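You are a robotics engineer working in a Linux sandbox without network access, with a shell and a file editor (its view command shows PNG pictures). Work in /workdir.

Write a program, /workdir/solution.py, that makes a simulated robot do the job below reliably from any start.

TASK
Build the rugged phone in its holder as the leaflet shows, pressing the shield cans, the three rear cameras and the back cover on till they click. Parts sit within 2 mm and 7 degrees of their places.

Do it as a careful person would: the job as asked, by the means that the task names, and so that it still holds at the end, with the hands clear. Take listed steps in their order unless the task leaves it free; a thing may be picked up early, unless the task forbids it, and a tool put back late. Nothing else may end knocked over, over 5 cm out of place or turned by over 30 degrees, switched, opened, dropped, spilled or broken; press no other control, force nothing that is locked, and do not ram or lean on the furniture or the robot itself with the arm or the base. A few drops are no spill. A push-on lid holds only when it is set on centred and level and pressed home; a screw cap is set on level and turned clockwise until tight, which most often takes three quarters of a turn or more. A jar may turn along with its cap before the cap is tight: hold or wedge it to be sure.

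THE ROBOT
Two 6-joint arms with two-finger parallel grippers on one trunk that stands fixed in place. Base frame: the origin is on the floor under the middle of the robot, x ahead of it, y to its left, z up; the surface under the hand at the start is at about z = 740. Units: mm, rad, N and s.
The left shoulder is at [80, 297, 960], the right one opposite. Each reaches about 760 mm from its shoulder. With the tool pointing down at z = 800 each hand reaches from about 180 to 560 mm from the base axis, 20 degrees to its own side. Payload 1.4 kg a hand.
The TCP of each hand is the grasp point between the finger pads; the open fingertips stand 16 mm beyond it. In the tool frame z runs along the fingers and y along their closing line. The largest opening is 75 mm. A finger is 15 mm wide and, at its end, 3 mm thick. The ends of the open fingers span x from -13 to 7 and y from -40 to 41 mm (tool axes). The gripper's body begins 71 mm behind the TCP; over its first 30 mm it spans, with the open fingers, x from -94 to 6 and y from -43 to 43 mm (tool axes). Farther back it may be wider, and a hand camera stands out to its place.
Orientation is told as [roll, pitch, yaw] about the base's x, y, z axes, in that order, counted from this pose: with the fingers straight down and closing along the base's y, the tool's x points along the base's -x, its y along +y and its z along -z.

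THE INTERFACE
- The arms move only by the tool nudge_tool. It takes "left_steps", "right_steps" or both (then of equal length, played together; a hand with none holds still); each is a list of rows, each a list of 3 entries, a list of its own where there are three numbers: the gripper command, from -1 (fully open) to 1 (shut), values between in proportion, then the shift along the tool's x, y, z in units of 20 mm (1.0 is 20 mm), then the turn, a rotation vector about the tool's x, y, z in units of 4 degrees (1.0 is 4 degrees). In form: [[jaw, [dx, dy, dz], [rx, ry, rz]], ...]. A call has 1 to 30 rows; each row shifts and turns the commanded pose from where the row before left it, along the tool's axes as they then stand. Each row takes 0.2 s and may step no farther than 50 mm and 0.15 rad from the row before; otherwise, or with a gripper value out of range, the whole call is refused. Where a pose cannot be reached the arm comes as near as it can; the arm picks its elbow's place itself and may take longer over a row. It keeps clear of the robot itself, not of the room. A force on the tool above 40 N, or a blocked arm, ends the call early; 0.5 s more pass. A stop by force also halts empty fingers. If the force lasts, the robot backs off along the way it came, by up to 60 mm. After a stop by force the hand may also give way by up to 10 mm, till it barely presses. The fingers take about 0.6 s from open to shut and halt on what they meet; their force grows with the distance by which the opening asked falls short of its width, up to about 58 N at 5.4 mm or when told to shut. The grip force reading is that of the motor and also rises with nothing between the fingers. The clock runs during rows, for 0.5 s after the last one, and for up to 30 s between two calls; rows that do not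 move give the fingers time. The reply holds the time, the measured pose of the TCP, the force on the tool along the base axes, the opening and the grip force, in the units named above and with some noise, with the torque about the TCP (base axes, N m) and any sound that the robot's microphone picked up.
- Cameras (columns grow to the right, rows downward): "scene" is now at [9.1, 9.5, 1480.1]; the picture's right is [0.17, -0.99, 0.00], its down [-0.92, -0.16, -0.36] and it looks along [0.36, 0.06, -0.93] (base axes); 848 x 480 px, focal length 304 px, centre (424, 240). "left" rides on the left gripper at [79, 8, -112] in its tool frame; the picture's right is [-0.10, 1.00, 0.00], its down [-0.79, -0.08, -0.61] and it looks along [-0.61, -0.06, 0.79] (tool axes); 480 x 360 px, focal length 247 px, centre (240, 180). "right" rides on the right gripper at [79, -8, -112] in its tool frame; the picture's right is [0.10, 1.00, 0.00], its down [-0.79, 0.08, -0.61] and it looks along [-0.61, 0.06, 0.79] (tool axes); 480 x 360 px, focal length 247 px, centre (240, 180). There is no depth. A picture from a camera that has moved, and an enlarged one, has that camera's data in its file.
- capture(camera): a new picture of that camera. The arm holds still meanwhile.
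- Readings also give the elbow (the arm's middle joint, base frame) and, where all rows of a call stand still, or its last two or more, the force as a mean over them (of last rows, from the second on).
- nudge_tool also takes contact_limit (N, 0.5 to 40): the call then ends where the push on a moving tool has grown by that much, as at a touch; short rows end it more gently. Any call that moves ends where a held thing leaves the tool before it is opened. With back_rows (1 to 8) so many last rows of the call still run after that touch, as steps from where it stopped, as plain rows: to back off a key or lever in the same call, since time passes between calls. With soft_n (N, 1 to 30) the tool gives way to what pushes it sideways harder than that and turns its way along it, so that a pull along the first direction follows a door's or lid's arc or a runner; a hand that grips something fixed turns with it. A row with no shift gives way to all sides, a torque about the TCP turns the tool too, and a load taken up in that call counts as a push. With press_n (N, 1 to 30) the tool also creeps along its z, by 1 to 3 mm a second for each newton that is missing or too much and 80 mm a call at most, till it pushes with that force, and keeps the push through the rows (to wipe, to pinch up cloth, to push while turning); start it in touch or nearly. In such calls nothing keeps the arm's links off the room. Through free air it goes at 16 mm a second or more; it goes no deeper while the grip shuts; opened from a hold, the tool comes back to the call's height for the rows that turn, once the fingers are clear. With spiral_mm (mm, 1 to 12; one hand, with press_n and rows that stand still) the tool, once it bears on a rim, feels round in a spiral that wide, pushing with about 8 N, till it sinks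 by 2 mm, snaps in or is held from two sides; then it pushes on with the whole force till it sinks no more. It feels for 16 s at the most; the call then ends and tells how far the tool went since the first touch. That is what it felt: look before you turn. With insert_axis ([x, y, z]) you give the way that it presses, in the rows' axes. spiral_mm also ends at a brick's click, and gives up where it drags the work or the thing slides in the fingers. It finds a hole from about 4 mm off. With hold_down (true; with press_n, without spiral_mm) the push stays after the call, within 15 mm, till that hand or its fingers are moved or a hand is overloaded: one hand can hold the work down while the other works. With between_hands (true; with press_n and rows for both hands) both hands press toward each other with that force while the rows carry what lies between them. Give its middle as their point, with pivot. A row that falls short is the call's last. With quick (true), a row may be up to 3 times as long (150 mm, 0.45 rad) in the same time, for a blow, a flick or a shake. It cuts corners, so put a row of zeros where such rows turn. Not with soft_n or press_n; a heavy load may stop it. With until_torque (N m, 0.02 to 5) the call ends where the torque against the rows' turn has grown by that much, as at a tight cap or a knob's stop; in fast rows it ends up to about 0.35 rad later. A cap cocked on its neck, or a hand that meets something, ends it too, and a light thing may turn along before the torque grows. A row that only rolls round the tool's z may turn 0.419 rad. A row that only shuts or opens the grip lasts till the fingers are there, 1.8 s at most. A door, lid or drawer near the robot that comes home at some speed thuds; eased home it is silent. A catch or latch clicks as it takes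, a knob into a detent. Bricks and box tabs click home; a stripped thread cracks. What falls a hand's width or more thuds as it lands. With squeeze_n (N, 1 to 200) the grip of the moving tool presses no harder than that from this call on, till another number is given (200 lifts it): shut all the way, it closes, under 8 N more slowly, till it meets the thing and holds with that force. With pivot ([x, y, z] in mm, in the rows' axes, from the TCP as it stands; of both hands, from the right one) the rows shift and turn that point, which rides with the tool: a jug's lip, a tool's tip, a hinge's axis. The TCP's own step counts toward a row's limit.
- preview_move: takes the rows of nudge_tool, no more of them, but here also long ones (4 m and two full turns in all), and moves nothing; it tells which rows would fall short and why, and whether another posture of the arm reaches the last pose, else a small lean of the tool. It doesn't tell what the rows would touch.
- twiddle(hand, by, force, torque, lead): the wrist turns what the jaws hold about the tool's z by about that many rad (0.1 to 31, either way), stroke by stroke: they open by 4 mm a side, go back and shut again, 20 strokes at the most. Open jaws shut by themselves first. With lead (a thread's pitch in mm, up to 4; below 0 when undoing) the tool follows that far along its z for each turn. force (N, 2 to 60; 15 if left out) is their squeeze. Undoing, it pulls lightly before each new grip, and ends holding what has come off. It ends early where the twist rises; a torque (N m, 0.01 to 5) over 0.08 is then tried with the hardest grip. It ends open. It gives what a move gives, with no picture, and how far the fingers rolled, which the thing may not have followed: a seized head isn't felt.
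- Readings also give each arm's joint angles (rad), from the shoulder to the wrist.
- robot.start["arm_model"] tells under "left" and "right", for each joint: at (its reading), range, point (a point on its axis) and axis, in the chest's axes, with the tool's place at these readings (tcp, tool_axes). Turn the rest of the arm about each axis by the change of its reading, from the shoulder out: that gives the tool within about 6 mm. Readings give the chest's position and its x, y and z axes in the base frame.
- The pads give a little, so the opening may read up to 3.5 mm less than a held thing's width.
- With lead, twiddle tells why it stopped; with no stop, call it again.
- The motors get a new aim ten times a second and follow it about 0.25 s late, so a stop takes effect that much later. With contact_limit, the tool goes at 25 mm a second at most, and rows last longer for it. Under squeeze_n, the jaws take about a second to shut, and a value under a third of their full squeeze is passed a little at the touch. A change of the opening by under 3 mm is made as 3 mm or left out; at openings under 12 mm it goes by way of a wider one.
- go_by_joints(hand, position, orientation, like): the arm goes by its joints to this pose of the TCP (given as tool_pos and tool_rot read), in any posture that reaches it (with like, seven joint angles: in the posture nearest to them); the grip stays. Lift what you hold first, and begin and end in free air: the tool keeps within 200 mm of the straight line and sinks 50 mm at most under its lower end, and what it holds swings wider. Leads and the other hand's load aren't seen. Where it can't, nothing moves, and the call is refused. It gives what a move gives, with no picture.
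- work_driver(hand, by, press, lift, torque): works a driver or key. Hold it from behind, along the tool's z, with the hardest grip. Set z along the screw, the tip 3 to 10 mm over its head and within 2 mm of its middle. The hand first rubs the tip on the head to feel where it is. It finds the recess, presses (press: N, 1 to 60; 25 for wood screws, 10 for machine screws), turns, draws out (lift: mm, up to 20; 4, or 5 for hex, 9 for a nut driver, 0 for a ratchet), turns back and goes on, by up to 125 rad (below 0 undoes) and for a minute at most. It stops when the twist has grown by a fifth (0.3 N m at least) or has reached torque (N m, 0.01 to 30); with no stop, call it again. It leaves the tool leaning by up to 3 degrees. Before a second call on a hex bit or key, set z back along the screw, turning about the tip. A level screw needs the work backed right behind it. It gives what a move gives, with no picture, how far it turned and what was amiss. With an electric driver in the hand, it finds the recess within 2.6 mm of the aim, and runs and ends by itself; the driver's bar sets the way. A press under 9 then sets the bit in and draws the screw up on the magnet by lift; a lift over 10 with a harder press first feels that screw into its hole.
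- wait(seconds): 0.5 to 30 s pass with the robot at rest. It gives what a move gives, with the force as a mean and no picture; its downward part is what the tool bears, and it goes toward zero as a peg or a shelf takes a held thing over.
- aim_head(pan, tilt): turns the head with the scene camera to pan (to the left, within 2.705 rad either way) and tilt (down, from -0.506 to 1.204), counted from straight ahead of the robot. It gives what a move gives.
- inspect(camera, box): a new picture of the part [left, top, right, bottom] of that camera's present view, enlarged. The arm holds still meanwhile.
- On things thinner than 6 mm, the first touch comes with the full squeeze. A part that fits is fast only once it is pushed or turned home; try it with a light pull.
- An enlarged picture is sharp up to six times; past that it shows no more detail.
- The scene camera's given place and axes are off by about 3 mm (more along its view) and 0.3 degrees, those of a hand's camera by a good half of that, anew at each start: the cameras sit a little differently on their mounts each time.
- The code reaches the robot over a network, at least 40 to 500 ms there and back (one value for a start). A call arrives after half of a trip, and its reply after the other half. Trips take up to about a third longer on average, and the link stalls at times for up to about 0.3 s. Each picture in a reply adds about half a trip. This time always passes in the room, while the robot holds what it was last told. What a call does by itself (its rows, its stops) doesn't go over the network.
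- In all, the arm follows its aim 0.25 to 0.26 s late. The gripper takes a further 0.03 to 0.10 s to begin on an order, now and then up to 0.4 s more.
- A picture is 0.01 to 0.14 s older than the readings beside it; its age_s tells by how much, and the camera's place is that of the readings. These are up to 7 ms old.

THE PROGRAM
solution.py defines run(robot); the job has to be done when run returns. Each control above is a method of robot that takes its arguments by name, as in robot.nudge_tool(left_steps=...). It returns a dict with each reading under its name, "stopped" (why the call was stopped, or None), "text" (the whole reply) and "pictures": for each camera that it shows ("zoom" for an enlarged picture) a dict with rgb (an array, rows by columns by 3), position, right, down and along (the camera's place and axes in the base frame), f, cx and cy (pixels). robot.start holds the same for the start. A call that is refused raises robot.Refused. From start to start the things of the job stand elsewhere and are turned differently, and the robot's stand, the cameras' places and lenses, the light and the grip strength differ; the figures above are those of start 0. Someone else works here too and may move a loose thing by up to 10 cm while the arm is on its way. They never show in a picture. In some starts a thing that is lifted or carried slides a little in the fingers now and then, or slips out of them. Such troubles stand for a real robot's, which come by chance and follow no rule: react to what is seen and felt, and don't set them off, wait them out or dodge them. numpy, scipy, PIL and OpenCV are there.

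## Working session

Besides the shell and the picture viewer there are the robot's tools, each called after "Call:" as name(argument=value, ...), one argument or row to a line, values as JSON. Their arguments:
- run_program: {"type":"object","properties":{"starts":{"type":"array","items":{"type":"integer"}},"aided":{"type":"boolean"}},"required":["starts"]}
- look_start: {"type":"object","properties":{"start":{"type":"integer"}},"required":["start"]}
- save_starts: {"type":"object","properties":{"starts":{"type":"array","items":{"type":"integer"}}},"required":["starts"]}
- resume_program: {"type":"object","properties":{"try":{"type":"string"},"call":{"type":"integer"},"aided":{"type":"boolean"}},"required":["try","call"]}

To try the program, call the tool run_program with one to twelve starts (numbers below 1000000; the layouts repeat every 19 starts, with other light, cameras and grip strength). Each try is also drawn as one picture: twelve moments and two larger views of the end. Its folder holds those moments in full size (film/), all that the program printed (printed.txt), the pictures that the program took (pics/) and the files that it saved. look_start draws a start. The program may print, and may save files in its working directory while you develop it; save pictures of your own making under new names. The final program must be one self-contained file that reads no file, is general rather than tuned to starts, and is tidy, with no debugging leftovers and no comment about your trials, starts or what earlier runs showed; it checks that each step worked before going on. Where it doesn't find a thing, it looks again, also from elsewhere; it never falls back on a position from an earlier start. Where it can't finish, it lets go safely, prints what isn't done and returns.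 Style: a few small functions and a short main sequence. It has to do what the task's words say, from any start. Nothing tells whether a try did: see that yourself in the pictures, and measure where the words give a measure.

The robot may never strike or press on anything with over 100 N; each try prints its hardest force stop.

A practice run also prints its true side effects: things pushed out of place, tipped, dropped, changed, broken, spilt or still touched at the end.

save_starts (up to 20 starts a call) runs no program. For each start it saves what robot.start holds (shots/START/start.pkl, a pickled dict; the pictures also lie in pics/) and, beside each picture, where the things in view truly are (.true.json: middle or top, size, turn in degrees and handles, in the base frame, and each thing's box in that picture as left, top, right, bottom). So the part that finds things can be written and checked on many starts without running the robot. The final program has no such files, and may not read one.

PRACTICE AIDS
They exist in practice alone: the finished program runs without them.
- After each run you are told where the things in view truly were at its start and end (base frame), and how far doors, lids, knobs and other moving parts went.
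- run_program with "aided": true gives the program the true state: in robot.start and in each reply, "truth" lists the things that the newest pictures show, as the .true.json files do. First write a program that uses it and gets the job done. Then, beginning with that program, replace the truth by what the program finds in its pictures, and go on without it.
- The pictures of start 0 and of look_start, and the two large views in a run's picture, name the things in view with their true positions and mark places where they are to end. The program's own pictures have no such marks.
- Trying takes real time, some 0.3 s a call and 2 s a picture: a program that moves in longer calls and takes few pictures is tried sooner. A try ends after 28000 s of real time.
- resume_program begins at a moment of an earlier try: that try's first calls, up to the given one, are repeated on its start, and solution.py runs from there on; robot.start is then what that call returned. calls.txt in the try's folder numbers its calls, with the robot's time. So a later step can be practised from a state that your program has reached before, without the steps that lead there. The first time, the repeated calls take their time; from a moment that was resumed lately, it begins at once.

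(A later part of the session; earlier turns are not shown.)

```bash
cd /workdir && wc -l src/*.py && cat src/e_arm.py
```

```text
    8 src/a_head.py
  151 src/b_model.py
   44 src/c_geom.py
  318 src/d_vision.py
  371 src/e_arm.py
  173 src/f_plan.py
  410 src/g_job.py
 1475 total


# ---------------------------------------------------------------- arms
# A hand's pose has its origin between the ends of the fingers, y along the closing line, z up the fingers and
# x away from its camera.

UPRIGHT = np.diag([-1.0, 1.0, -1.0])
TIPS = pose((2, 0, 16), UPRIGHT)
JOINTS = [0, 1, 3, 4, 5, 6]
STIFFNESS = np.array([80, 80, 80, 10, 10, 10]) * 1000.0
FRICTION = np.array([0.0045, 0.013, 0.009, 0.007, 0.0085, 0.005])
SLACK, BENT, CARRY, NEAR = 0.0025, 0.42, 48, 340
# A finger's sections: height, the far edge's x and the thickness.
FINGER = np.array([[0, 8, 3.2], [20, 26, 7.5], [60, 67, 24], [75, 80, 27]])
# The front edge of the plate that the arms stand on, in the base frame.
PLATE = np.array([163, 0, 856])
# Balls round the hand's bulk, the camera first: their middles in the hand's frame, and their radii.
BULK, RADII = np.array([(-77, 0, 128, 1), *((x, 50 * s, 71, 1) for x in (1, 92) for s in SIDES)]), np.array([24, 10, 10, 10, 10])
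FINGERTIPS = np.array([[-4, -39.35, 0.85], [-4, 39.35, 0.85]])


class Failed(Exception):
    """A step didn't work."""


class Stopped(Failed):
    """The robot ended a move early."""


class Lost(Failed):
    """A part isn't where it was."""


def hand_pose(p, yaw, tilt):
    return pose(p, turn('yz', -tilt, yaw))


class Chain:
    """The joints and links of one arm, in the base frame."""

    def __init__(self, start, side):
        model, chest = start['arm_model'][side], np.array(start['chest position'])
        self.at, self.range = np.array(model['at'])[JOINTS], np.array(model['range'])[JOINTS].T + [[0.02], [-0.02]]
        self.range[0, 2] = BENT
        self.points, self.axes = np.array(model['point'])[JOINTS] + chest, unit(np.array(model['axis'])[JOINTS])
        self.home = pose(model['tcp'] + chest, Rotation.from_matrix(np.transpose(model['tool_axes'])).as_matrix()) @ TIPS

    def forward(self, q):
        """The hand's poses and Jacobians for rows of joint angles."""
        q = np.atleast_2d(q)
        spins = Rotation.from_rotvec(((q - self.at)[..., None] * self.axes).reshape(-1, 3)).as_matrix().reshape(-1, 6, 3, 3)
        T, axes, points = np.tile(np.eye(4), (len(q), 1, 1)), np.zeros((len(q), 6, 3)), np.zeros((len(q), 6, 3))
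        for j in range(6):
            axes[:, j], points[:, j] = T[:, :3, :3] @ self.axes[j], T[:, :3, :3] @ self.points[j] + T[:, :3, 3]
            T[:, :3, :3] = T[:, :3, :3] @ spins[:, j]
            T[:, :3, 3] = points[:, j] - T[:, :3, :3] @ self.points[j]
        T = T @ self.home
        return T, np.concatenate([np.cross(axes, T[:, None, :3, 3] - points), axes], 2).mT

    def inverse(self, T, q=None, rounds=20, offsets=0):
        """Joint angles for the hand's poses, and by how many mm each falls short."""
        T, scale = np.reshape(T, (-1, 4, 4)), np.array([1, 1, 1, 200, 200, 200])
        if q is None:
            bearing = np.arctan2(*(T[:, :2, 3] - self.points[0, :2]).T[::-1])
            roll = (np.arctan2(-T[:, 0, 1], T[:, 1, 1]) - bearing + np.pi) % (2 * np.pi) - np.pi
            mirror = np.sign(self.axes[0, 2])
            q = np.c_[mirror * bearing, np.tile([0.8, 1.3, 1.0, 1.57], (len(T), 1)), -mirror * roll]
        q = np.atleast_2d(q)
        for _ in range(rounds):
            now, J = self.forward(q + offsets)
            gap = scale * np.c_[T[:, :3, 3] - now[:, :3, 3], Rotation.from_matrix(T[:, :3, :3] @ now[:, :3, :3].mT).as_rotvec()]
            J, step = J * scale[:, None], 0 * q
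            for _ in range(2):
                J = J * ~((q <= self.range[0]) & (step < 0) | (q >= self.range[1]) & (step > 0))[:, None]
                step = np.linalg.solve(J.mT @ J + 4 * np.eye(6), J.mT @ gap[..., None])[..., 0]
            q = np.clip(q + step / np.maximum(1, np.abs(step).max(1, keepdims=True) / 0.3), *self.range)
        return q, np.linalg.norm(gap, axis=1)


class Arm(Chain):
    """One arm: its readings, what has been learnt about their errors, and moves that allow for its friction."""

    def __init__(self, robot, side):
        super().__init__(robot.start, side)
        self.robot, self.side, self.jaw = robot, side, 75.0
        self.parked, self.snapped, self.setbacks = False, False, Counter()
        # The readings' errors: six joint offsets, the sag of three joints under load, and the mat's place and turn.
        self.errors, self.cov = np.zeros(13), np.diag(np.r_[[0.04] * 6, [0.015] * 3, 8, 8, 6, 0.6] ** 2)
        # How far each joint trails its command: whichever way it moves, and on top of that against its motion.
        self.drag, self.drag_cov = np.c_[np.zeros(6), FRICTION], np.tile(np.diag([0.005, 0.002]) ** 2, (6, 1, 1))
        self.q = np.array(robot.start[side + '_joint angles'])[JOINTS]
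        self.turret = self.q[0]
        self.note(robot.start)
        self.aim, self.command = self.reading, self.q
        self.mount = self.given_mount = inv(self.reading) @ camera_pose(robot.start['pictures'][side])
        self.reset()

    def note(self, reply):
        """Takes in the readings of a reply."""
        self.reply, self.width, self.force = reply, reply[self.side + '_width'], np.array(reply[self.side + '_force'])
        axes = Rotation.from_euler('xyz', reply[self.side + '_tool_rot']).as_matrix() @ UPRIGHT
        self.snapped |= 'snap' in reply['text'] or 'click' in reply['text']
        self.follow(pose(reply[self.side + '_tool_pos'], axes) @ TIPS, np.array(reply[self.side + '_joint angles'])[JOINTS])

    def follow(self, reading, q):
        """Takes in a reading of the hand's pose, with rough joint angles."""
        q = self.inverse(reading, q, 2)[0][0]
        moved, self.q, self.reading = np.abs(q - self.q).sum(), q, reading
        self.turret = np.clip(self.turret, q[0] - SLACK, q[0] + SLACK)
        self.cov[:6, :6] += np.eye(6) * 0.002 ** 2 * min(moved, 1)
        self.drag_cov[:, 0, 0] += np.array([0.001, 0.003, 0.003, 0.003, 0.002, 0.001]) ** 2 * moved ** 2 + 0.0003 ** 2

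    def offsets(self, q, errors):
        return errors[:6] + np.r_[0, errors[6:9], 0, 0] * self.forward(q)[1][:, 2] / 300

    def pose(self, change=0):
        """Where the hand truly is, in the mat frame."""
        errors = self.errors + change
        return inv(flat(*errors[9:])) @ self.forward(np.r_[self.turret, self.q[1:]] + self.offsets(self.q, errors))[0][0]

    def angles(self, targets):
        """What the joints read with the hand at poses in the mat frame, and by how many mm each falls short."""
        targets = flat(*self.errors[9:]) @ targets
        q = self.inverse(targets, rounds=12)[0]
        offsets = self.offsets(q - self.errors[:6], self.errors)
        return self.inverse(targets, q - offsets, 6, offsets)

    def reach(self, target):
        q, short = self.angles(target)
        if short[0] > 1:
            raise Failed('a pose is out of reach')
        return q[0]

    def learn(self, seen, cov):
        """Corrects the errors by the camera's pose as a picture shows it."""
        ahead = self.mount @ pose((0, 0, FOCUS))
        back = inv(self.pose() @ ahead)
        H = np.transpose([step_of(back @ self.pose(d * 1e-5) @ ahead) / 1e-5 for d in np.eye(13)])
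        gain = self.cov @ H.T @ np.linalg.inv(H @ self.cov @ H.T + cov)
        self.errors = self.errors + gain @ step_of(back @ seen @ pose((0, 0, FOCUS)))
        self.cov = self.cov - gain @ H @ self.cov
        self.cov = (self.cov + self.cov.T) / 2

    def row(self, start, end, share=1.0):
        """The robot's row for a share of the way from one aim to another."""
        step = share * step_of(TIPS @ inv(start) @ end @ inv(TIPS))
        return [float(np.clip(1 - self.jaw / 37.5, -1, 1)), list(step[:3] / 20), list(np.degrees(step[3:]) / 4)]

    def send(self, commands, **options):
        """Moves through the commanded joint angles, one row each, or more where the steps are long."""
        rows = []
        for aim in self.forward(np.clip(commands, *self.range))[0]:
            step = step_of(TIPS @ inv(self.aim) @ aim @ inv(TIPS))
            for k in range(int(max(np.linalg.norm(step[:3]) / 45, np.linalg.norm(step[3:]) / 0.14)) + 1, 0, -1):
                rows.append(self.row(self.aim, aim, 1 / k))
                self.aim = self.aim @ inv(TIPS) @ step_pose(np.r_[np.multiply(rows[-1][1], 20), np.radians(rows[-1][2]) * 4]) @ TIPS
        self.command = commands[-1]
        for first in range(0, len(rows), 30):
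            self.note(self.robot.nudge_tool(**{self.side + '_steps': rows[first:first + 30]}, **options))
            why = self.reply['stopped'] or ('out of reach' in self.reply['text'] and 'the arm fell short')
            if why:
                say('STOP', why, self.force, self.width, self.reply['text'].splitlines()[-1][:200])
                self.aim, self.command = self.reading, self.q + self.drag[:, 0]
                self.reset()
                raise Stopped(why)

    def reset(self):
        """Sets the robot's own aim to the command anew: the two drift apart over many moves."""
        command = np.clip(self.command, *self.range)
        aim = self.forward(command)[0][0]
        tool = aim @ inv(TIPS)
        with suppress(self.robot.Refused):
            self.note(self.robot.go_by_joints(hand=self.side, position=list(tool[:3, 3]), like=list(np.insert(command, 2, 0)),
                                              orientation=list(Rotation.from_matrix(tool[:3, :3] @ UPRIGHT).as_euler('xyz'))))
            self.aim = aim

    def trailed(self, command, way):
        """Learns from how far the joints have stayed behind a command after a free move the given ways."""
        H = np.c_[np.ones(6), way]
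        PH = np.einsum('jab,jb->ja', self.drag_cov, H)
        gain = PH / ((PH * H).sum(1) + 0.003 ** 2)[:, None]
        self.drag += gain * np.clip(command - self.q - (self.drag * H).sum(1), -0.012, 0.012)[:, None]
        self.drag_cov -= gain[:, :, None] * PH[:, None]

    def rise(self, q, slant=0):
        """Joint steps that raise the fingertips by 1 mm, at a slant toward y, with every joint in motion so that none sticks."""
        J = self.forward(q)[1][0]
        return np.linalg.solve(np.vstack([J[:3], np.eye(6)[[0, 2, 5]]]), [0, slant, 1, 0.0008, -0.0016, 0.0006])

    def column(self, q, heights, way=-1, slant=0):
        """Commands that go down (-1) or up (1) through the given heights above the joint angles."""
        up = self.rise(q, slant)
        return q + self.drag[:, 0] + way * self.drag[:, 1] * np.sign(up) + np.outer(heights, up)

    def leaning(self, q, ways):
        """Commands that stay at the joint angles, and take up so much of the friction against going down (-1) or up (1)."""
        return self.column(q, np.zeros(len(ways)), np.c_[ways])

    def over(self, target, height, slant=0):
        """The pose that the hand passes at a height on its way down to a target."""
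        q = self.reach(target)
        low, high = self.forward([q, q + height * self.rise(q, slant)])[0]
        return pose(target[:3, 3] + (0, slant * height, height), (target @ inv(low) @ high)[:3, :3])

    def bearing(self, q, forces):
        """Commands that press straight down from the joint angles with the given forces."""
        return self.column(q, [0]) - np.outer(forces, self.forward(q)[1][0, 2] / STIFFNESS)

    def miss(self, target):
        """How far the fingertips are from a pose: ahead, along the closing line and above it."""
        return (self.pose() - target)[:3, 3] @ turn('z', np.degrees(np.arctan2(-target[0, 1], target[1, 1])))

    def come_down(self, target, height=20, before=None):
        """Comes straight down to a pose in free air from above it."""
        q = self.reach(target) - np.r_[SLACK, np.zeros(5)]
        if before is None:
            before = self.column(self.q, np.array([0.15, 0.4, 0.8]) * max(target[2, 3] + height - self.pose()[2, 3], 0), 1)
        commands = [*before, *self.column(q, height * np.array([1, 1, 0.6, 0.3, 0.12, 0.04, 0]))]
        self.send([*commands, commands[-1], q + self.drag[:, 0]])
        self.trailed(commands[-1], -np.sign(self.rise(q)))
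        self.turret = self.q[0] + SLACK

    def settle(self, target, tolerance, tries=4):
        """Comes down to a pose anew, so many times at most, till it is met. Tells whether no move was needed."""
        for count in range(tries):
            say('    settle', count, self.miss(target))
            if (np.abs(self.miss(target)) < tolerance).all():
                return not count
            self.come_down(target)
        return False

    def bear(self, target, force, slant=0):
        """Sinks onto a pose from a little above it, bears on it with a force and eases off, as no click is heard between calls."""
        q = self.reach(target) - np.r_[SLACK, np.zeros(5)]
        self.send([*self.column(q, self.miss(target)[2] * np.array([0.85, 0.6, 0.35, 0.15, 0.05, 0]), slant=slant),
                   *self.bearing(q, force * np.array([0.1, 0.25, 0.5, 0.75, 1, 1, 1, 1, 0.6, 0.2])), *self.leaning(q, [-0.8, -0.45])])
        self.turret = self.q[0] + SLACK

    def push(self, force):
        """Presses straight down from where the fingers bear, up to a force, and eases off again."""
        with suppress(Stopped):
            self.send([*self.bearing(self.q, force * np.r_[0:9, 8, 8, 6, 4, 2, 1, 0] / 8), *self.leaning(self.q, [-0.5, 0])])
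        say('  press', self.side, force, self.snapped, self.force)

    def lift(self, height):
        """Goes straight up."""
        self.send([*self.leaning(self.q, [0.5]), *self.column(self.q, [0, 2, 5, min(9, height), height, height], 1)])

    def meets_body(self, commands):
        """Asks the robot whether its own body is in the way of the commands."""
        aims = [self.aim, *self.forward(np.clip(commands, *self.range))[0]]
        return min(aim[0, 3] for aim in aims) < NEAR and 'body' in self.robot.preview_move(
            **{self.side + '_steps': [self.row(start, end) for start, end in zip(aims, aims[1:])]})['text']

    def route(self, target, level=CARRY):
        """Commands that lead round the robot's body to a level above a pose, and that level's height. None if there is no such way."""
        q, height = self.reach(target), max(20, level - target[2, 3])
        ends = np.array([self.command, self.column(q, [height])[0]])
        places = self.forward(ends)[0][:, :3, 3]
        count = int(max(np.linalg.norm(places[1] - places[0]) / 22, np.abs(ends[1] - ends[0]).max() / 0.09)) + 2
        share = (1 - np.cos(np.pi * np.arange(1, count) / count))[:, None] / 2
        path = ends[0] + share * (ends[1] - ends[0])
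        poses = self.forward(path)[0]
        for bulge in (0, 40, 90):
            poses[:, :3, 3] = places[0] + share * (places[1] - places[0]) + np.sqrt(np.sin(np.pi * share)) * (bulge, 0, 0)
            path = self.inverse(poses, path, 6)[0]
            if not self.meets_body([*path[::count // 24 + 1], *self.column(q, [height, 0])]):
                return path, height
            if bulge == 90: say('    body', self.side, bulge, target[:3, 3], round(yaw_of(target)), round(lean_of(target)))
        return None

    def can_go(self, target):
        """Whether there is a way to a pose, with some room to spare toward the robot."""
        with suppress(Failed):
            return (flat(*self.errors[9:]) @ target)[0, 3] > NEAR or self.route(pose((-4, 0, -4)) @ target) is not None
        return False

    def go(self, target, jaw, level=CARRY):
        """Goes up to a level, and only there takes on an opening of the fingers, over to a pose and down to it."""
        self.parked = False
        if self.pose()[2, 3] < level - 3:
            self.lift(level - self.pose()[2, 3])
        self.jaw = jaw
        self.reset()
        route = self.route(target, level)
        if route is None:
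            raise Failed("the robot's body is in the way")
        self.come_down(target, route[1], route[0])

    def park(self):
        if not self.parked:
            self.go(inv(flat(*self.errors[9:])) @ hand_pose((250, 400 if self.side == 'left' else -400, 950), 0, 0), self.jaw)
        self.parked = True

    def grip(self, jaw, **options):
        self.jaw = jaw
        self.send([self.command] * 2, **options)

    def view(self, box=None):
        """A new picture of the hand's camera, or of a part of its view, with the fingers and the robot's plate masked."""
        if box is None:
            picture = self.robot.capture(camera=self.side)['pictures'][self.side]
        else:
            picture = self.robot.inspect(camera=self.side, box=[float(b) for b in box])['pictures']['zoom']
        # The joints may have crept since the last call.
        reading = camera_pose(picture) @ inv(self.given_mount)
        say('      drift', box is None, step_of(inv(self.reading) @ reading) * (1, 1, 1, 1000, 1000, 1000))
        if np.linalg.norm((reading - self.reading)[:3, 3]) > 0.3:
            self.follow(reading, self.q)
        view = View(picture, self.mount, box is not None)
        for s in SIDES:
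            corners = np.array([[(x, s * (self.width / 2 + y), z) for x in (-5.3, far) for y in (-0.2, thick + 1)] for z, far, thick in FINGER])
            for k in range(len(FINGER) - 1):
                outline = cv2.convexHull(np.rint(view.pixels(corners[k:k + 2].reshape(-1, 3))).astype(np.int32))
                cv2.fillConvexPoly(view.free, outline, 0)
        view.free[max(0, int(view.pixels(np.array([-5, 40, 74]))[1])):] = 0
        view.T = self.pose() @ self.mount
        eye = flat(*self.errors[9:]) @ view.T
        if eye[2, 3] > PLATE[2]:
            normal = np.cross(PLATE + (8, 0, 0) - eye[:3, 3], (0, 1, 0)) @ eye[:3, :3]
            v, u = np.indices(view.free.shape)
            view.free[normal[0] * (u - view.centre[0]) + normal[1] * (v - view.centre[1]) + normal[2] * view.f < 0] = 0
        view.free = cv2.erode(view.free, np.ones((7, 7), np.uint8))
        return view

    def find_eye(self):
        """The camera's place on the hand, by where it shows the open fingertips against the mat. None if they aren't clear."""
        rays = []
        for point in FINGERTIPS:
            middle = View(self.robot.start['pictures'][self.side], self.mount).pixels(point)
            view = self.view(np.r_[middle - (40, 30), middle + (40, 30)])
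            view.T, tip = self.mount, fingertip(view)
            if tip is None:
                return None
            rays.append(view.rays(tip[None])[0])
        across = np.eye(3) - np.einsum('ka,kb->kab', rays, rays)
        eye = np.linalg.lstsq(np.vstack(across), np.einsum('kab,kb->ka', across, FINGERTIPS).ravel())[0]
        miss = np.abs(np.einsum('kab,kb->ka', across, FINGERTIPS - eye)).max()
        say('tips', self.side, round(miss, 3), eye - self.mount[:3, 3])
        return eye if miss < 0.4 and np.linalg.norm(eye - self.mount[:3, 3]) < 9 else None

    def look(self, things, others=(), close=None):
        """Looks, finds the hand's true pose by the things of known place, and gives the views.

        close: a point in the mat frame and the size in mm of what is to be seen enlarged round it.
        """
        views = [self.view()]
        guess, best = views[0].T, (0, None, None)
        for reach, roll in ((0, 0), (40, 0), (60, 4), (60, -4), (60, 8), (60, -8)):
            views[0].T = guess @ inv(self.mount) @ flat(0, 0, 0, roll) @ self.mount
            best = max(best, (*place_camera(views, things, others, reach), views[0].T), key=lambda b: b[0])
            if best[0] > 0.6:
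                break
        share, cov, views[0].T = best
        self.share = [share]
        if share < 0.4:
            say('NO BEARINGS', share)
            raise Failed('the hand camera finds no bearings')
        if close is not None:
            point, size = close
            half = np.clip(size / 2 * views[0].f / np.linalg.norm(point - guess[:3, 3]), 40, 200) * np.array([1, 0.75])
            middle = np.clip(views[0].pixels(point), half, (480, 360) - half)
            views.append(self.view(np.r_[middle - half, middle + half]))
            views[1].T = views[0].T @ inv(guess) @ views[1].T
            # The phone has some play in its holder, so the holder doesn't count for a close look at something small.
            things, holder = ([thing for thing in things if (thing[0] is HOLDER and size < 200) == wanted] for wanted in (False, True))
            share, cov = place_camera(views, things, [*others, *holder], 0, rounds=(8, 5, 3))
            self.share += [share]
        self.learn(views[-1].T, 4 * cov + np.diag([0.03] * 3 + [0.0008] * 3) ** 2)
        shift_views(views, self.pose() @ self.mount @ inv(views[-1].T))
        return views
```

```bash
cd /workdir && cat src/g_job.py
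```

```text
# ---------------------------------------------------------------- finding

# How far a part may be from where it is expected, along and about its axes.
RESTING, LEFT, LOOSE = (3, 3, 0.05, 0.3, 0.3, 8), (1, 1, 0.2, 2, 2, 3), (6, 6, 6, 12, 12, 8)
CLEAR = 0.4
STATIONS = [np.array([x, y, 0]) for x in (-150, 0) for y in (-260, -90, 90, 260)]


class Bench:
    """The arms, what lies where in the mat frame, and the grip on the part that is in a hand."""

    def __init__(self, robot):
        self.robot, self.arms = robot, [Arm(robot, side) for side in ('left', 'right')]
        self.grip, self.just_found, self.detours = None, None, Counter()
        self.where = {name: kit_place(name) for name in KIT}

    def things(self, *skip):
        return [(solids, np.eye(4)) for solids in (BOARD, HOLDER, FRAME)] + [(SHAPES[name], T) for name, T in self.where.items() if name not in skip]

    def goal(self, name):
        place, base = PARTS[name][:2]
        return (self.where[base] if base else np.eye(4)) @ pose(place)

    def in_place(self, name, T=None):
        off = inv(self.goal(name)) @ (self.where[name] if T is None else T)
        return np.hypot(*off[:2, 3]) < PLAY.get(name, 1.8) and -2.5 < off[2, 3] < 1.9 + (name in CLICKS) and lean_of(off) < 6 and abs(yaw_of(off)) < 6

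    def take(self, arm):
        """Gets the other arm out of the way of one that is to work over the mat."""
        for other in self.arms:
            if other is not arm:
                other.park()


def find_mat(bench):
    """Finds the mat with the scene camera, before or after the arms make way, or else with a hand's, and tells the arms where it is."""
    whole, found = BOARD + HOLDER + FRAME, []
    for camera, lean, needed in (('scene', 0.1, 0.55), ('scene', 0.1, 0.35), ('left', 4, 0.35), ('right', 4, 0.35)):
        picture = bench.robot.capture(camera=camera)['pictures'][camera]
        view = View(picture, camera_pose(picture))
        guess = search(whole, view, [], (480, 0, 748), 420, 0.3, 3)[1]
        found += [locate(whole, guess @ flat(0, 0, 0, yaw), [view], [], (10, 10, 1, lean, lean, 2), 10) for yaw in (0, 180)]
        mat, share = max(found, key=lambda match: match[1])
        say('mat', camera, mat[:3, 3], round(yaw_of(mat), 2), np.array([match[1] for match in found]))
        for arm in bench.arms:
            arm.park()
        if share > needed:
            for arm in bench.arms:
                arm.errors[9:] = *mat[:3, 3], yaw_of(mat)
            return
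    raise Failed('the mat is not in sight')


def lookout(arm):
    """A pose high over the mat on an arm's own side."""
    return best_hand([arm], (-60, 130 if arm.side == 'left' else -130, 90), (0, 0, 0))[1]


def take_bearings(bench, arm):
    bench.take(arm)
    arm.go(lookout(arm), 75)
    arm.look(bench.things())
    say('first look', arm.side, np.array(arm.share), arm.errors)


def calibrate(bench, arm):
    """Corrects the mount of an arm's camera by how it shows the fingertips over bare mat, at spot after spot till two agree."""
    bench.take(arm)
    start, eyes = lookout(arm), []
    hand = pose((0, 0, 36), start[:3, :3])
    eye, tips = carry(hand, arm.mount[:3, 3]), carry(hand, FINGERTIPS)
    behind = np.vstack([eye + (tip - eye) * eye[2] / (eye[2] - tip[2]) + patch((34, 30), 8) for tip in tips])
    hands = [pose(spot) @ hand for spot in SPOTS if bare(bench.things(), spot + behind)]
    costs = strain(arm, hands) + [np.linalg.norm((hand - start)[:3, 3]) / 100 for hand in hands]
    for k in np.argsort(costs)[:24:3]:
        with suppress(Failed):
            arm.go(hands[k], 75)
            arm.look(bench.things())
            eye = arm.find_eye()
            eyes += [eye] * (eye is not None)
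        if any(np.linalg.norm(other - eyes[-1]) < 0.6 for other in eyes[:-1]):
            break
    if not eyes:
        raise Failed('the fingertips are not clear in the pictures')
    arm.mount = pose(np.median(eyes, 0), arm.mount[:3, :3])
    arm.cov[:6, :6] += np.eye(6) * 0.01 ** 2
    arm.look(bench.things())


def look_at(bench, arm, name, T):
    """A wide and an enlarged view of a part that is expected at a pose."""
    size = extent(name)
    return arm.look(bench.things(name), [(SHAPES[name], T)], (carry(T, (0, 0, size[2] / 2)), max(70, 1.4 * size.max())))


def go_over(bench, point, spot):
    """Takes an open hand to where a point lies at a spot of the hand's frame, and gives its arm."""
    arm, hand = best_hand(bench.arms, point, spot)
    bench.take(arm)
    arm.go(hand, 75)
    return arm


def survey(bench, name, point):
    """Looks down round a point from high up, and gives the pose of the best match for a part."""
    view = go_over(bench, point, (35, 0, -210)).look(bench.things(), close=(point, 380))[1]
    score, T = search(SHAPES[name], view, bench.things(), point, 160, 1.3, 6)
    say('  search', name, point, round(score, 3), T[:3, 3], round(yaw_of(T)))
    if score < 0.16:
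        raise Lost('nothing here looks like the ' + name)
    ray = T[:3, 3] - view.T[:3, 3]
    return pose(ray / ray[2] * max(heights(bench.things(), T[None, :3, 3])[0], 0)) @ T


def resting(name, T, things):
    """The pose in which a part would lie on the things, level or leaning, over the place of a given pose."""
    points = patch(extent(name)[:2] - 2, 4)
    ground = heights(things, carry(flat(*T[:2, 3], 0, yaw_of(T)), points))
    a, b, z = linprog((0, 0, 1), -(points + (0, 0, 1)), -ground, bounds=[(-0.6, 0.6), (-0.6, 0.6), (None, None)]).x
    return flat(*T[:2, 3], z, yaw_of(T)) @ pose(rotation=turn('xy', *np.degrees(np.arctan((b, -a)))))


def buried(name, T, things):
    """Whether a part at a pose would be sunk in the things: all of its underside, or a good share of its top."""
    points = patch(extent(name)[:2] - 2, 4)
    top = heights([(SHAPES[name], np.eye(4))], points)
    under, over = carry(T, points), carry(T, np.c_[points[:, :2], top][top > 0])
    return np.mean(heights(things, under) > under[:, 2] + 2.5) > 0.8 or np.mean(heights(things, over) > over[:, 2] + 1.5) > 0.2


def examine(name, starts, views, others, spread, reach=0):
    """The pose of a part that the views speak for most, fitted from each of the starts, with its score."""
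    found = [locate(SHAPES[name], T, views[1::2] if reach else views, others, spread, reach) for T in starts]
    return [(share + evidence(SHAPES[name], T, views[1::2], others) - buried(name, T, others), T) for T, share in found]


def identify(name, guess, last, goal, views, others):
    """The pose of a loose part near a guess, by wide and enlarged views in turn: of those that look alike, the one nearest to its last."""
    solids, close, chance = SHAPES[name], views[1::2], np.random.default_rng(0)
    starts = [guess @ pose(rotation=turn('xy', *lean)) for lean in ((0, 0), (20, 0), (-20, 0), (0, 9), (0, -9))]
    starts += [resting(name, guess @ flat(0, 0, 0, yaw), others) for yaw in (0, -20, 20)]
    starts += [T @ flat(0, 0, 0, 180) for T in starts]
    found = examine(name, [T for T in (guess, goal) if np.linalg.norm((T - guess)[:2, 3]) < 20], views, others, LEFT)
    for _ in range(4):
        rough = sorted(examine(name, starts, views, others, LOOSE, 15), key=lambda match: -match[0])
        found += examine(name, [T for _, T in rough[:4]], views, others, LOOSE)
        score, T = max(found, key=lambda match: match[0])
        if not 0.5 < score < 1.25:
            break
        starts = [resting(name, near @ flat(*chance.normal(0, 3, 4)), others) @ pose(rotation=turn('xy', *chance.normal(0, (6, 3))))
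                  for near in (guess, T, rough[0][1]) * 5]
    found = [locate(solids, T @ flat(0, 0, 0, yaw), views, others, LOOSE) for yaw in range(0, 360, 90)]
    T, share = max(found, key=lambda match: match[1] - abs(yaw_of(inv(last) @ match[0])) / 3000)
    say('   examined', name, np.array([t[1] for t in found]), T[:3, 3], round(yaw_of(T), 1), 'lean', round(lean_of(T), 1), 'evidence', round(evidence(solids, T, close, others), 2), 'buried' * int(buried(name, T, others)))
    needed = 0.5 if np.linalg.norm((T - last)[:2, 3]) < 5 else 0.75
    if evidence(solids, T, close, others) < max(0, needed - share) or share < 0.2 + needed / 4 or buried(name, T, others):
        raise Lost('this is not the ' + name)
    ground = heights(others, carry(T, patch(extent(name)[:2] - 2, 4))).max()
    if lean_of(T) < 3 + 40 / extent(name).max() and abs(T[2, 3] - ground) < 1.5:
        T, share = locate(solids, flat(*T[:2, 3], ground, yaw_of(T)), views, others, RESTING)
        say('   level', round(share, 2), T[:3, 3], round(yaw_of(T), 1))
    return T


def find(bench, name, last, likely=False):
    """Searches for a part till it has been seen closely from two sides: at its last place if that is likely, round it, then all over the mat."""
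    bench.where.pop(name, None)
    near = last[:3, 3] * (1, 1, 0)
    for point in [None] * likely + sorted([near, *STATIONS], key=lambda point: np.linalg.norm(point - near)):
        try:
            guess = last if point is None else survey(bench, name, point)
            views = join(look_at(bench, go_over(bench, guess[:3, 3], (-10, 40 * s, -55)), name, guess) for s in SIDES)
            bench.where[name] = identify(name, guess, last, bench.goal(name), views, bench.things())
            bench.just_found = name
            return
        except Failed as why:
            say('  not found:', why)
    raise Failed('the %s is not to be found' % name)


def spot(solids, T, views, others, spread, axes=np.eye(4)):
    """A thing's pose and the share of its edges found: next to a guess, or some mm off if that matches clearly better."""
    near, far = (locate(solids, T, views, others, spread, reach, axes) for reach in (0, 5))
    return far if far[1] > max(near[1] + 0.12, 0.45) else near


def see(bench, arm, name, spread):
    """Looks at a part where it was last known to be. Gives the evidence that it is there, and notes just where if that is clear."""
    solids, T, others = SHAPES[name], bench.where[name], bench.things(name)
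    views = look_at(bench, arm, name, T)
    found, share = spot(solids, T, views, others, spread)
    if name in (FLAT if spread is RESTING else PLAY):
        sized = locate(solids, found, views, others, (3, 3, 1.5, *spread[3:]))
        if sized[1] > share and not bench.in_place(name, sized[0]):
            found, share = sized
    say('    see', np.array(arm.share), round(share, 2), brief(inv(T) @ found), 'ev', round(evidence(solids, found, views[1:], others), 2))
    there = evidence(solids, found, views[1:], others) + 0.55 * (share > 0.45)
    bench.where[name] = found if there > CLEAR else T
    return there


# ---------------------------------------------------------------- handling

def pick(bench, grip):
    """Takes a part into the hand."""
    arm, name = grip.arm, grip.name
    bench.take(arm)
    opening = min(grip.width + grip.gaps[0], 75)
    arm.go(above(bench.where[name] @ grip.hand, 14), opening)
    sure, bench.just_found = bench.just_found == name, None
    for attempt in range(8):
        # Once it has been seen, the fingers may hide a small part.
        if see(bench, arm, name, RESTING) < (-0.2 if (attempt or sure) and name not in FLAT else CLEAR):
            raise Lost('the %s is not where it was' % name)
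        target, leeway = bench.where[name] @ grip.hand, 1 + attempt / 7
        if arm.settle(target, np.array([1.2, 2, 0.45]) * leeway, 3):
            with suppress(Stopped):
                arm.grip(0, squeeze_n=30)
                if abs(arm.miss(target)[2]) < leeway:
                    break
            # The joints have crept while the fingers shut: the part is set back before they open.
            say('  crept', arm.miss(target))
            with suppress(Stopped):
                arm.bear(target, 2)
            arm.grip(opening)
    else:
        raise Failed('the fingers do not get round the ' + name)
    bench.grip = grip
    # The fingers have centred the part between them, and squared it unless it is round.
    off = step_of(inv(grip.axes) @ grip.hand @ inv(arm.pose()) @ bench.where[name] @ grip.axes)
    grip.held = inv(grip.hand) @ grip.axes @ step_pose(off * (1, 0, 1, 1, 1, name in ROUND)) @ inv(grip.axes)
    say('  gripped', round(arm.width, 2), 'of', grip.width, 'in hand', off[:3], np.degrees(off[3:]))
    if not grip.holds():
        raise Lost('the fingers missed the ' + name)


def see_held(bench, grip):
    """Checks that the part is still in the hand, notes if it has slid or turned there, and gives its pose by a fresh look."""
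    arm, name = grip.arm, grip.name
    if not grip.holds():
        raise Lost('the %s has slipped out' % name)
    views = look_at(bench, arm, name, arm.pose() @ grip.held)
    T, spread = arm.pose() @ grip.held, (2, 0.1, 1 if name in FLAT else 0.1, 0.3, 2, 3 if name in ROUND else 0.3)
    found, share = spot(SHAPES[name], T, views, bench.things(name), spread, grip.axes)
    corners = patch(extent(name), 100)
    slid = share > 0.55 and np.abs(carry(inv(T) @ found, corners) - corners)[:, :2].max() > 0.8
    say('    in hand', round(share, 2), brief(inv(T @ grip.axes) @ found @ grip.axes), 'SLID' * int(slid))
    if slid:
        grip.held = inv(arm.pose()) @ found
    return arm.pose() @ grip.held


def put(bench, grip, goal):
    """Carries the held part to a goal and lowers it there, anew till it has gone all the way down."""
    arm, name, target, refusals = grip.arm, grip.name, goal @ inv(grip.held), 0
    rim = max(heights(bench.things(name), carry(goal, patch(extent(name)[:2] + 4, 1.5))).max() - goal[2, 3], 0)
    seated = max(overlap(bench.things(name), target, grip.width, 0) + 1, 2.3 if name in CLICKS else 1.7)
    level, slant, hover = CARRY + max(grip.axes[2, 3] - 3, 0), SLANTS.get(name, 0), rim + max(3.5, rim / 2)
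    arm.go(above(target, hover + 4.5), 0, level)
    see_held(bench, grip)
    for attempt in range(12):
        target = goal @ inv(grip.held)
        arm.settle(arm.over(target, hover, slant), (0.8, 0.8, 1.5) if rim > 5 else (1.2, 1.2, 1.5))
        arm.bear(above(target, 0.5), 4, slant)
        off = inv(goal) @ see_held(bench, grip)
        aside = np.abs(off[:2, 3]).max()
        say('  down', attempt, 'rim', round(rim, 1), round(seated, 1), np.array(arm.share), brief(off), 'F', arm.force, 'snapped' * arm.snapped, 'width', arm.width)
        if arm.snapped or goal[2, 3] <= FOAM or -2.5 < off[2, 3] < seated + refusals / 3 and aside < 1 + attempt / 8:
            return
        refusals += aside < 1
        if refusals == 3:
            break
    raise Failed('the %s does not seat' % name)


def release(bench):
    """Lets go of the held part and lifts the hand off it."""
    grip, bench.grip = bench.grip, None
    arm = grip.arm
    bench.where[grip.name] = arm.pose() @ grip.held
    a = arm.pose()
    arm.grip(min(max(grip.width, arm.width) + grip.gaps[1], 75))
    say('  released', np.zeros(3), (arm.pose() - a)[:3, 3], round(arm.width - arm.jaw, 1))
    arm.lift(14)


def lay_aside(bench):
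    """After a mishap: lets go of what a hand still holds, on a free place if it can, and else right under the hand."""
    grip = bench.grip
    arm, name, things = grip.arm, grip.name, bench.things(grip.name)
    arm.note(bench.robot.wait(seconds=2))
    T, last = arm.pose() @ grip.held, bench.where[name]
    with suppress(Failed):
        if arm.width > 2.5 and (abs(T[2, 3] - last[2, 3]) > 3 or np.linalg.norm((T - last)[:2, 3]) > 8):
            cost, _, place = stopover(bench.arms, name, [grip], T[:3, 3], bench.goal(name), things)
            say('  laying aside', name, cost, place is not None and place[:3, 3])
            if cost < np.inf:
                put(bench, grip, place)
    T = arm.pose() @ grip.held
    fall = min(heights(things, carry(T, patch(extent(name)[:2] - 4, 2))).max() - T[2, 3], 0)
    with suppress(Failed):
        if arm.width > 2.5:
            arm.bear(above(arm.pose(), fall), 2)
    with suppress(Failed):
        release(bench)
    bench.where[name] = above(T, fall)


def move(bench, name, aside=False):
    """Takes a part to its goal, or one leg toward it. After a mishap it finds the part again instead."""
    grip = None
    try:
        detour = -1000 if aside else 3 + 3 * bench.detours[name]
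        grip, place = plan(bench.arms, name, bench.where[name], bench.goal(name), bench.things(name), detour)
        say(name, grip.arm.side, grip.yaw, grip.tilt, 'cost', round(grip.cost, 2), grip.gaps, '' if place[2, 3] > FOAM else ('via', place[:3, 3], yaw_of(place)), 'clock', grip.arm.reply['clock'])
        pick(bench, grip)
        put(bench, grip, place)
        release(bench)
        # Let go, a part sinks to its seat; one that has yet to click stays a little above it.
        T, fitted = bench.where[name], place[2, 3] > FOAM
        bench.detours[name] += not fitted
        bench.where[name] = flat(*T[:2, 3], place[2, 3] + 1.2 * (fitted and name in CLICKS and not grip.arm.snapped), yaw_of(T))
        if see(bench, grip.arm, name, LEFT) < CLEAR or fitted and not bench.in_place(name):
            say('  left', brief(inv(place) @ bench.where[name]))
            raise Lost('the %s lies amiss' % name)
        say('  left', brief(inv(place) @ bench.where[name]))
    except Failed as why:
        say('FAILED', name, why, [(arm.side, arm.width) for arm in bench.arms], bench.grip is not None)
        if grip and not isinstance(why, Lost):
            grip.arm.setbacks[name, grip.yaw] += 1
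        if bench.grip:
            lay_aside(bench)
        find(bench, name, bench.where[name], likely=True)


def press(bench, name):
    """Presses on a part with the shut fingers, harder each time, till it clicks. Tells whether it is home."""
    arm, hand = best_hand(bench.arms, carry(bench.where[name], (0, 0, extent(name)[2])), (-5, 0, 0), TILTS[TILTS > 0])
    bench.take(arm)
    arm.go(above(hand, 10), 0)
    forces, rests = [15, 22, 30, 42, 60], []
    for _ in range(10):
        look_at(bench, arm, name, bench.where[name])
        arm.settle(arm.over(hand, 4), (1.5, 1.5, 1.5), 3)
        arm.bear(hand, 3)
        miss = arm.miss(hand) + (0, 0, (bench.where[name] - bench.goal(name))[2, 3])
        say('  on', miss, 'snapped' * arm.snapped)
        if np.hypot(*miss[:2]) < 2 and not arm.snapped:
            rests.append(miss[2])
            arm.push(forces.pop(0))
        arm.lift(10)
        if arm.snapped or not forces:
            break
    # A part that lies as deep as its seat and takes the hardest push has clicked unheard.
    return arm.snapped or not forces and np.mean(rests) < 0.7


# ---------------------------------------------------------------- the job

def uncover(bench, name):
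    """Lays aside on the mat whatever leans on a part."""
    for other in 3 * list(bench.where):
        T = bench.where[other]
        if other != name and lean_of(T) > 3 and (heights([(SHAPES[name], bench.where[name])], carry(T, patch(extent(other)[:2] + 4, 3))) > 0).any():
            say('clearing', other)
            move(bench, other, aside=True)


def fit_part(bench, name):
    """Puts one part in its place in the phone, and clicks it in if it is of that kind."""
    uncover(bench, name)
    for arm in bench.arms:
        arm.snapped = False
    for _ in range(10):
        move(bench, name)
        if name not in CLICKS and bench.in_place(name):
            return
        with suppress(Failed):
            if name in CLICKS and (any(arm.snapped for arm in bench.arms) or bench.in_place(name) and press(bench, name)):
                bench.where[name] = bench.goal(name)
                return
        say('AGAIN', name, brief(inv(bench.goal(name)) @ bench.where[name]))
    raise Failed('the %s does not go in' % name)


def run(robot):
    bench, todo = Bench(robot), list(PARTS)
    try:
        find_mat(bench)
        bracket = bench.where.pop('camera bracket')
        for arm in bench.arms:
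            take_bearings(bench, arm)
        find(bench, 'back cover', pose(2 * MAT_MIDDLE))
        find(bench, 'camera bracket', bracket)
        for arm in bench.arms[::-1]:
            calibrate(bench, arm)
        while todo:
            fit_part(bench, todo[0])
            say('DONE', todo[0], round(time.time() - T0))
            todo.pop(0)
    except (Failed, robot.Refused) as why:
        print('Stopped because %s. Not fitted: %s.' % (why, ', '.join(todo)))
        say('GAVE UP', why)
        if bench.grip:
            lay_aside(bench)
    for arm in bench.arms:
        with suppress(Failed):
            arm.park()
```

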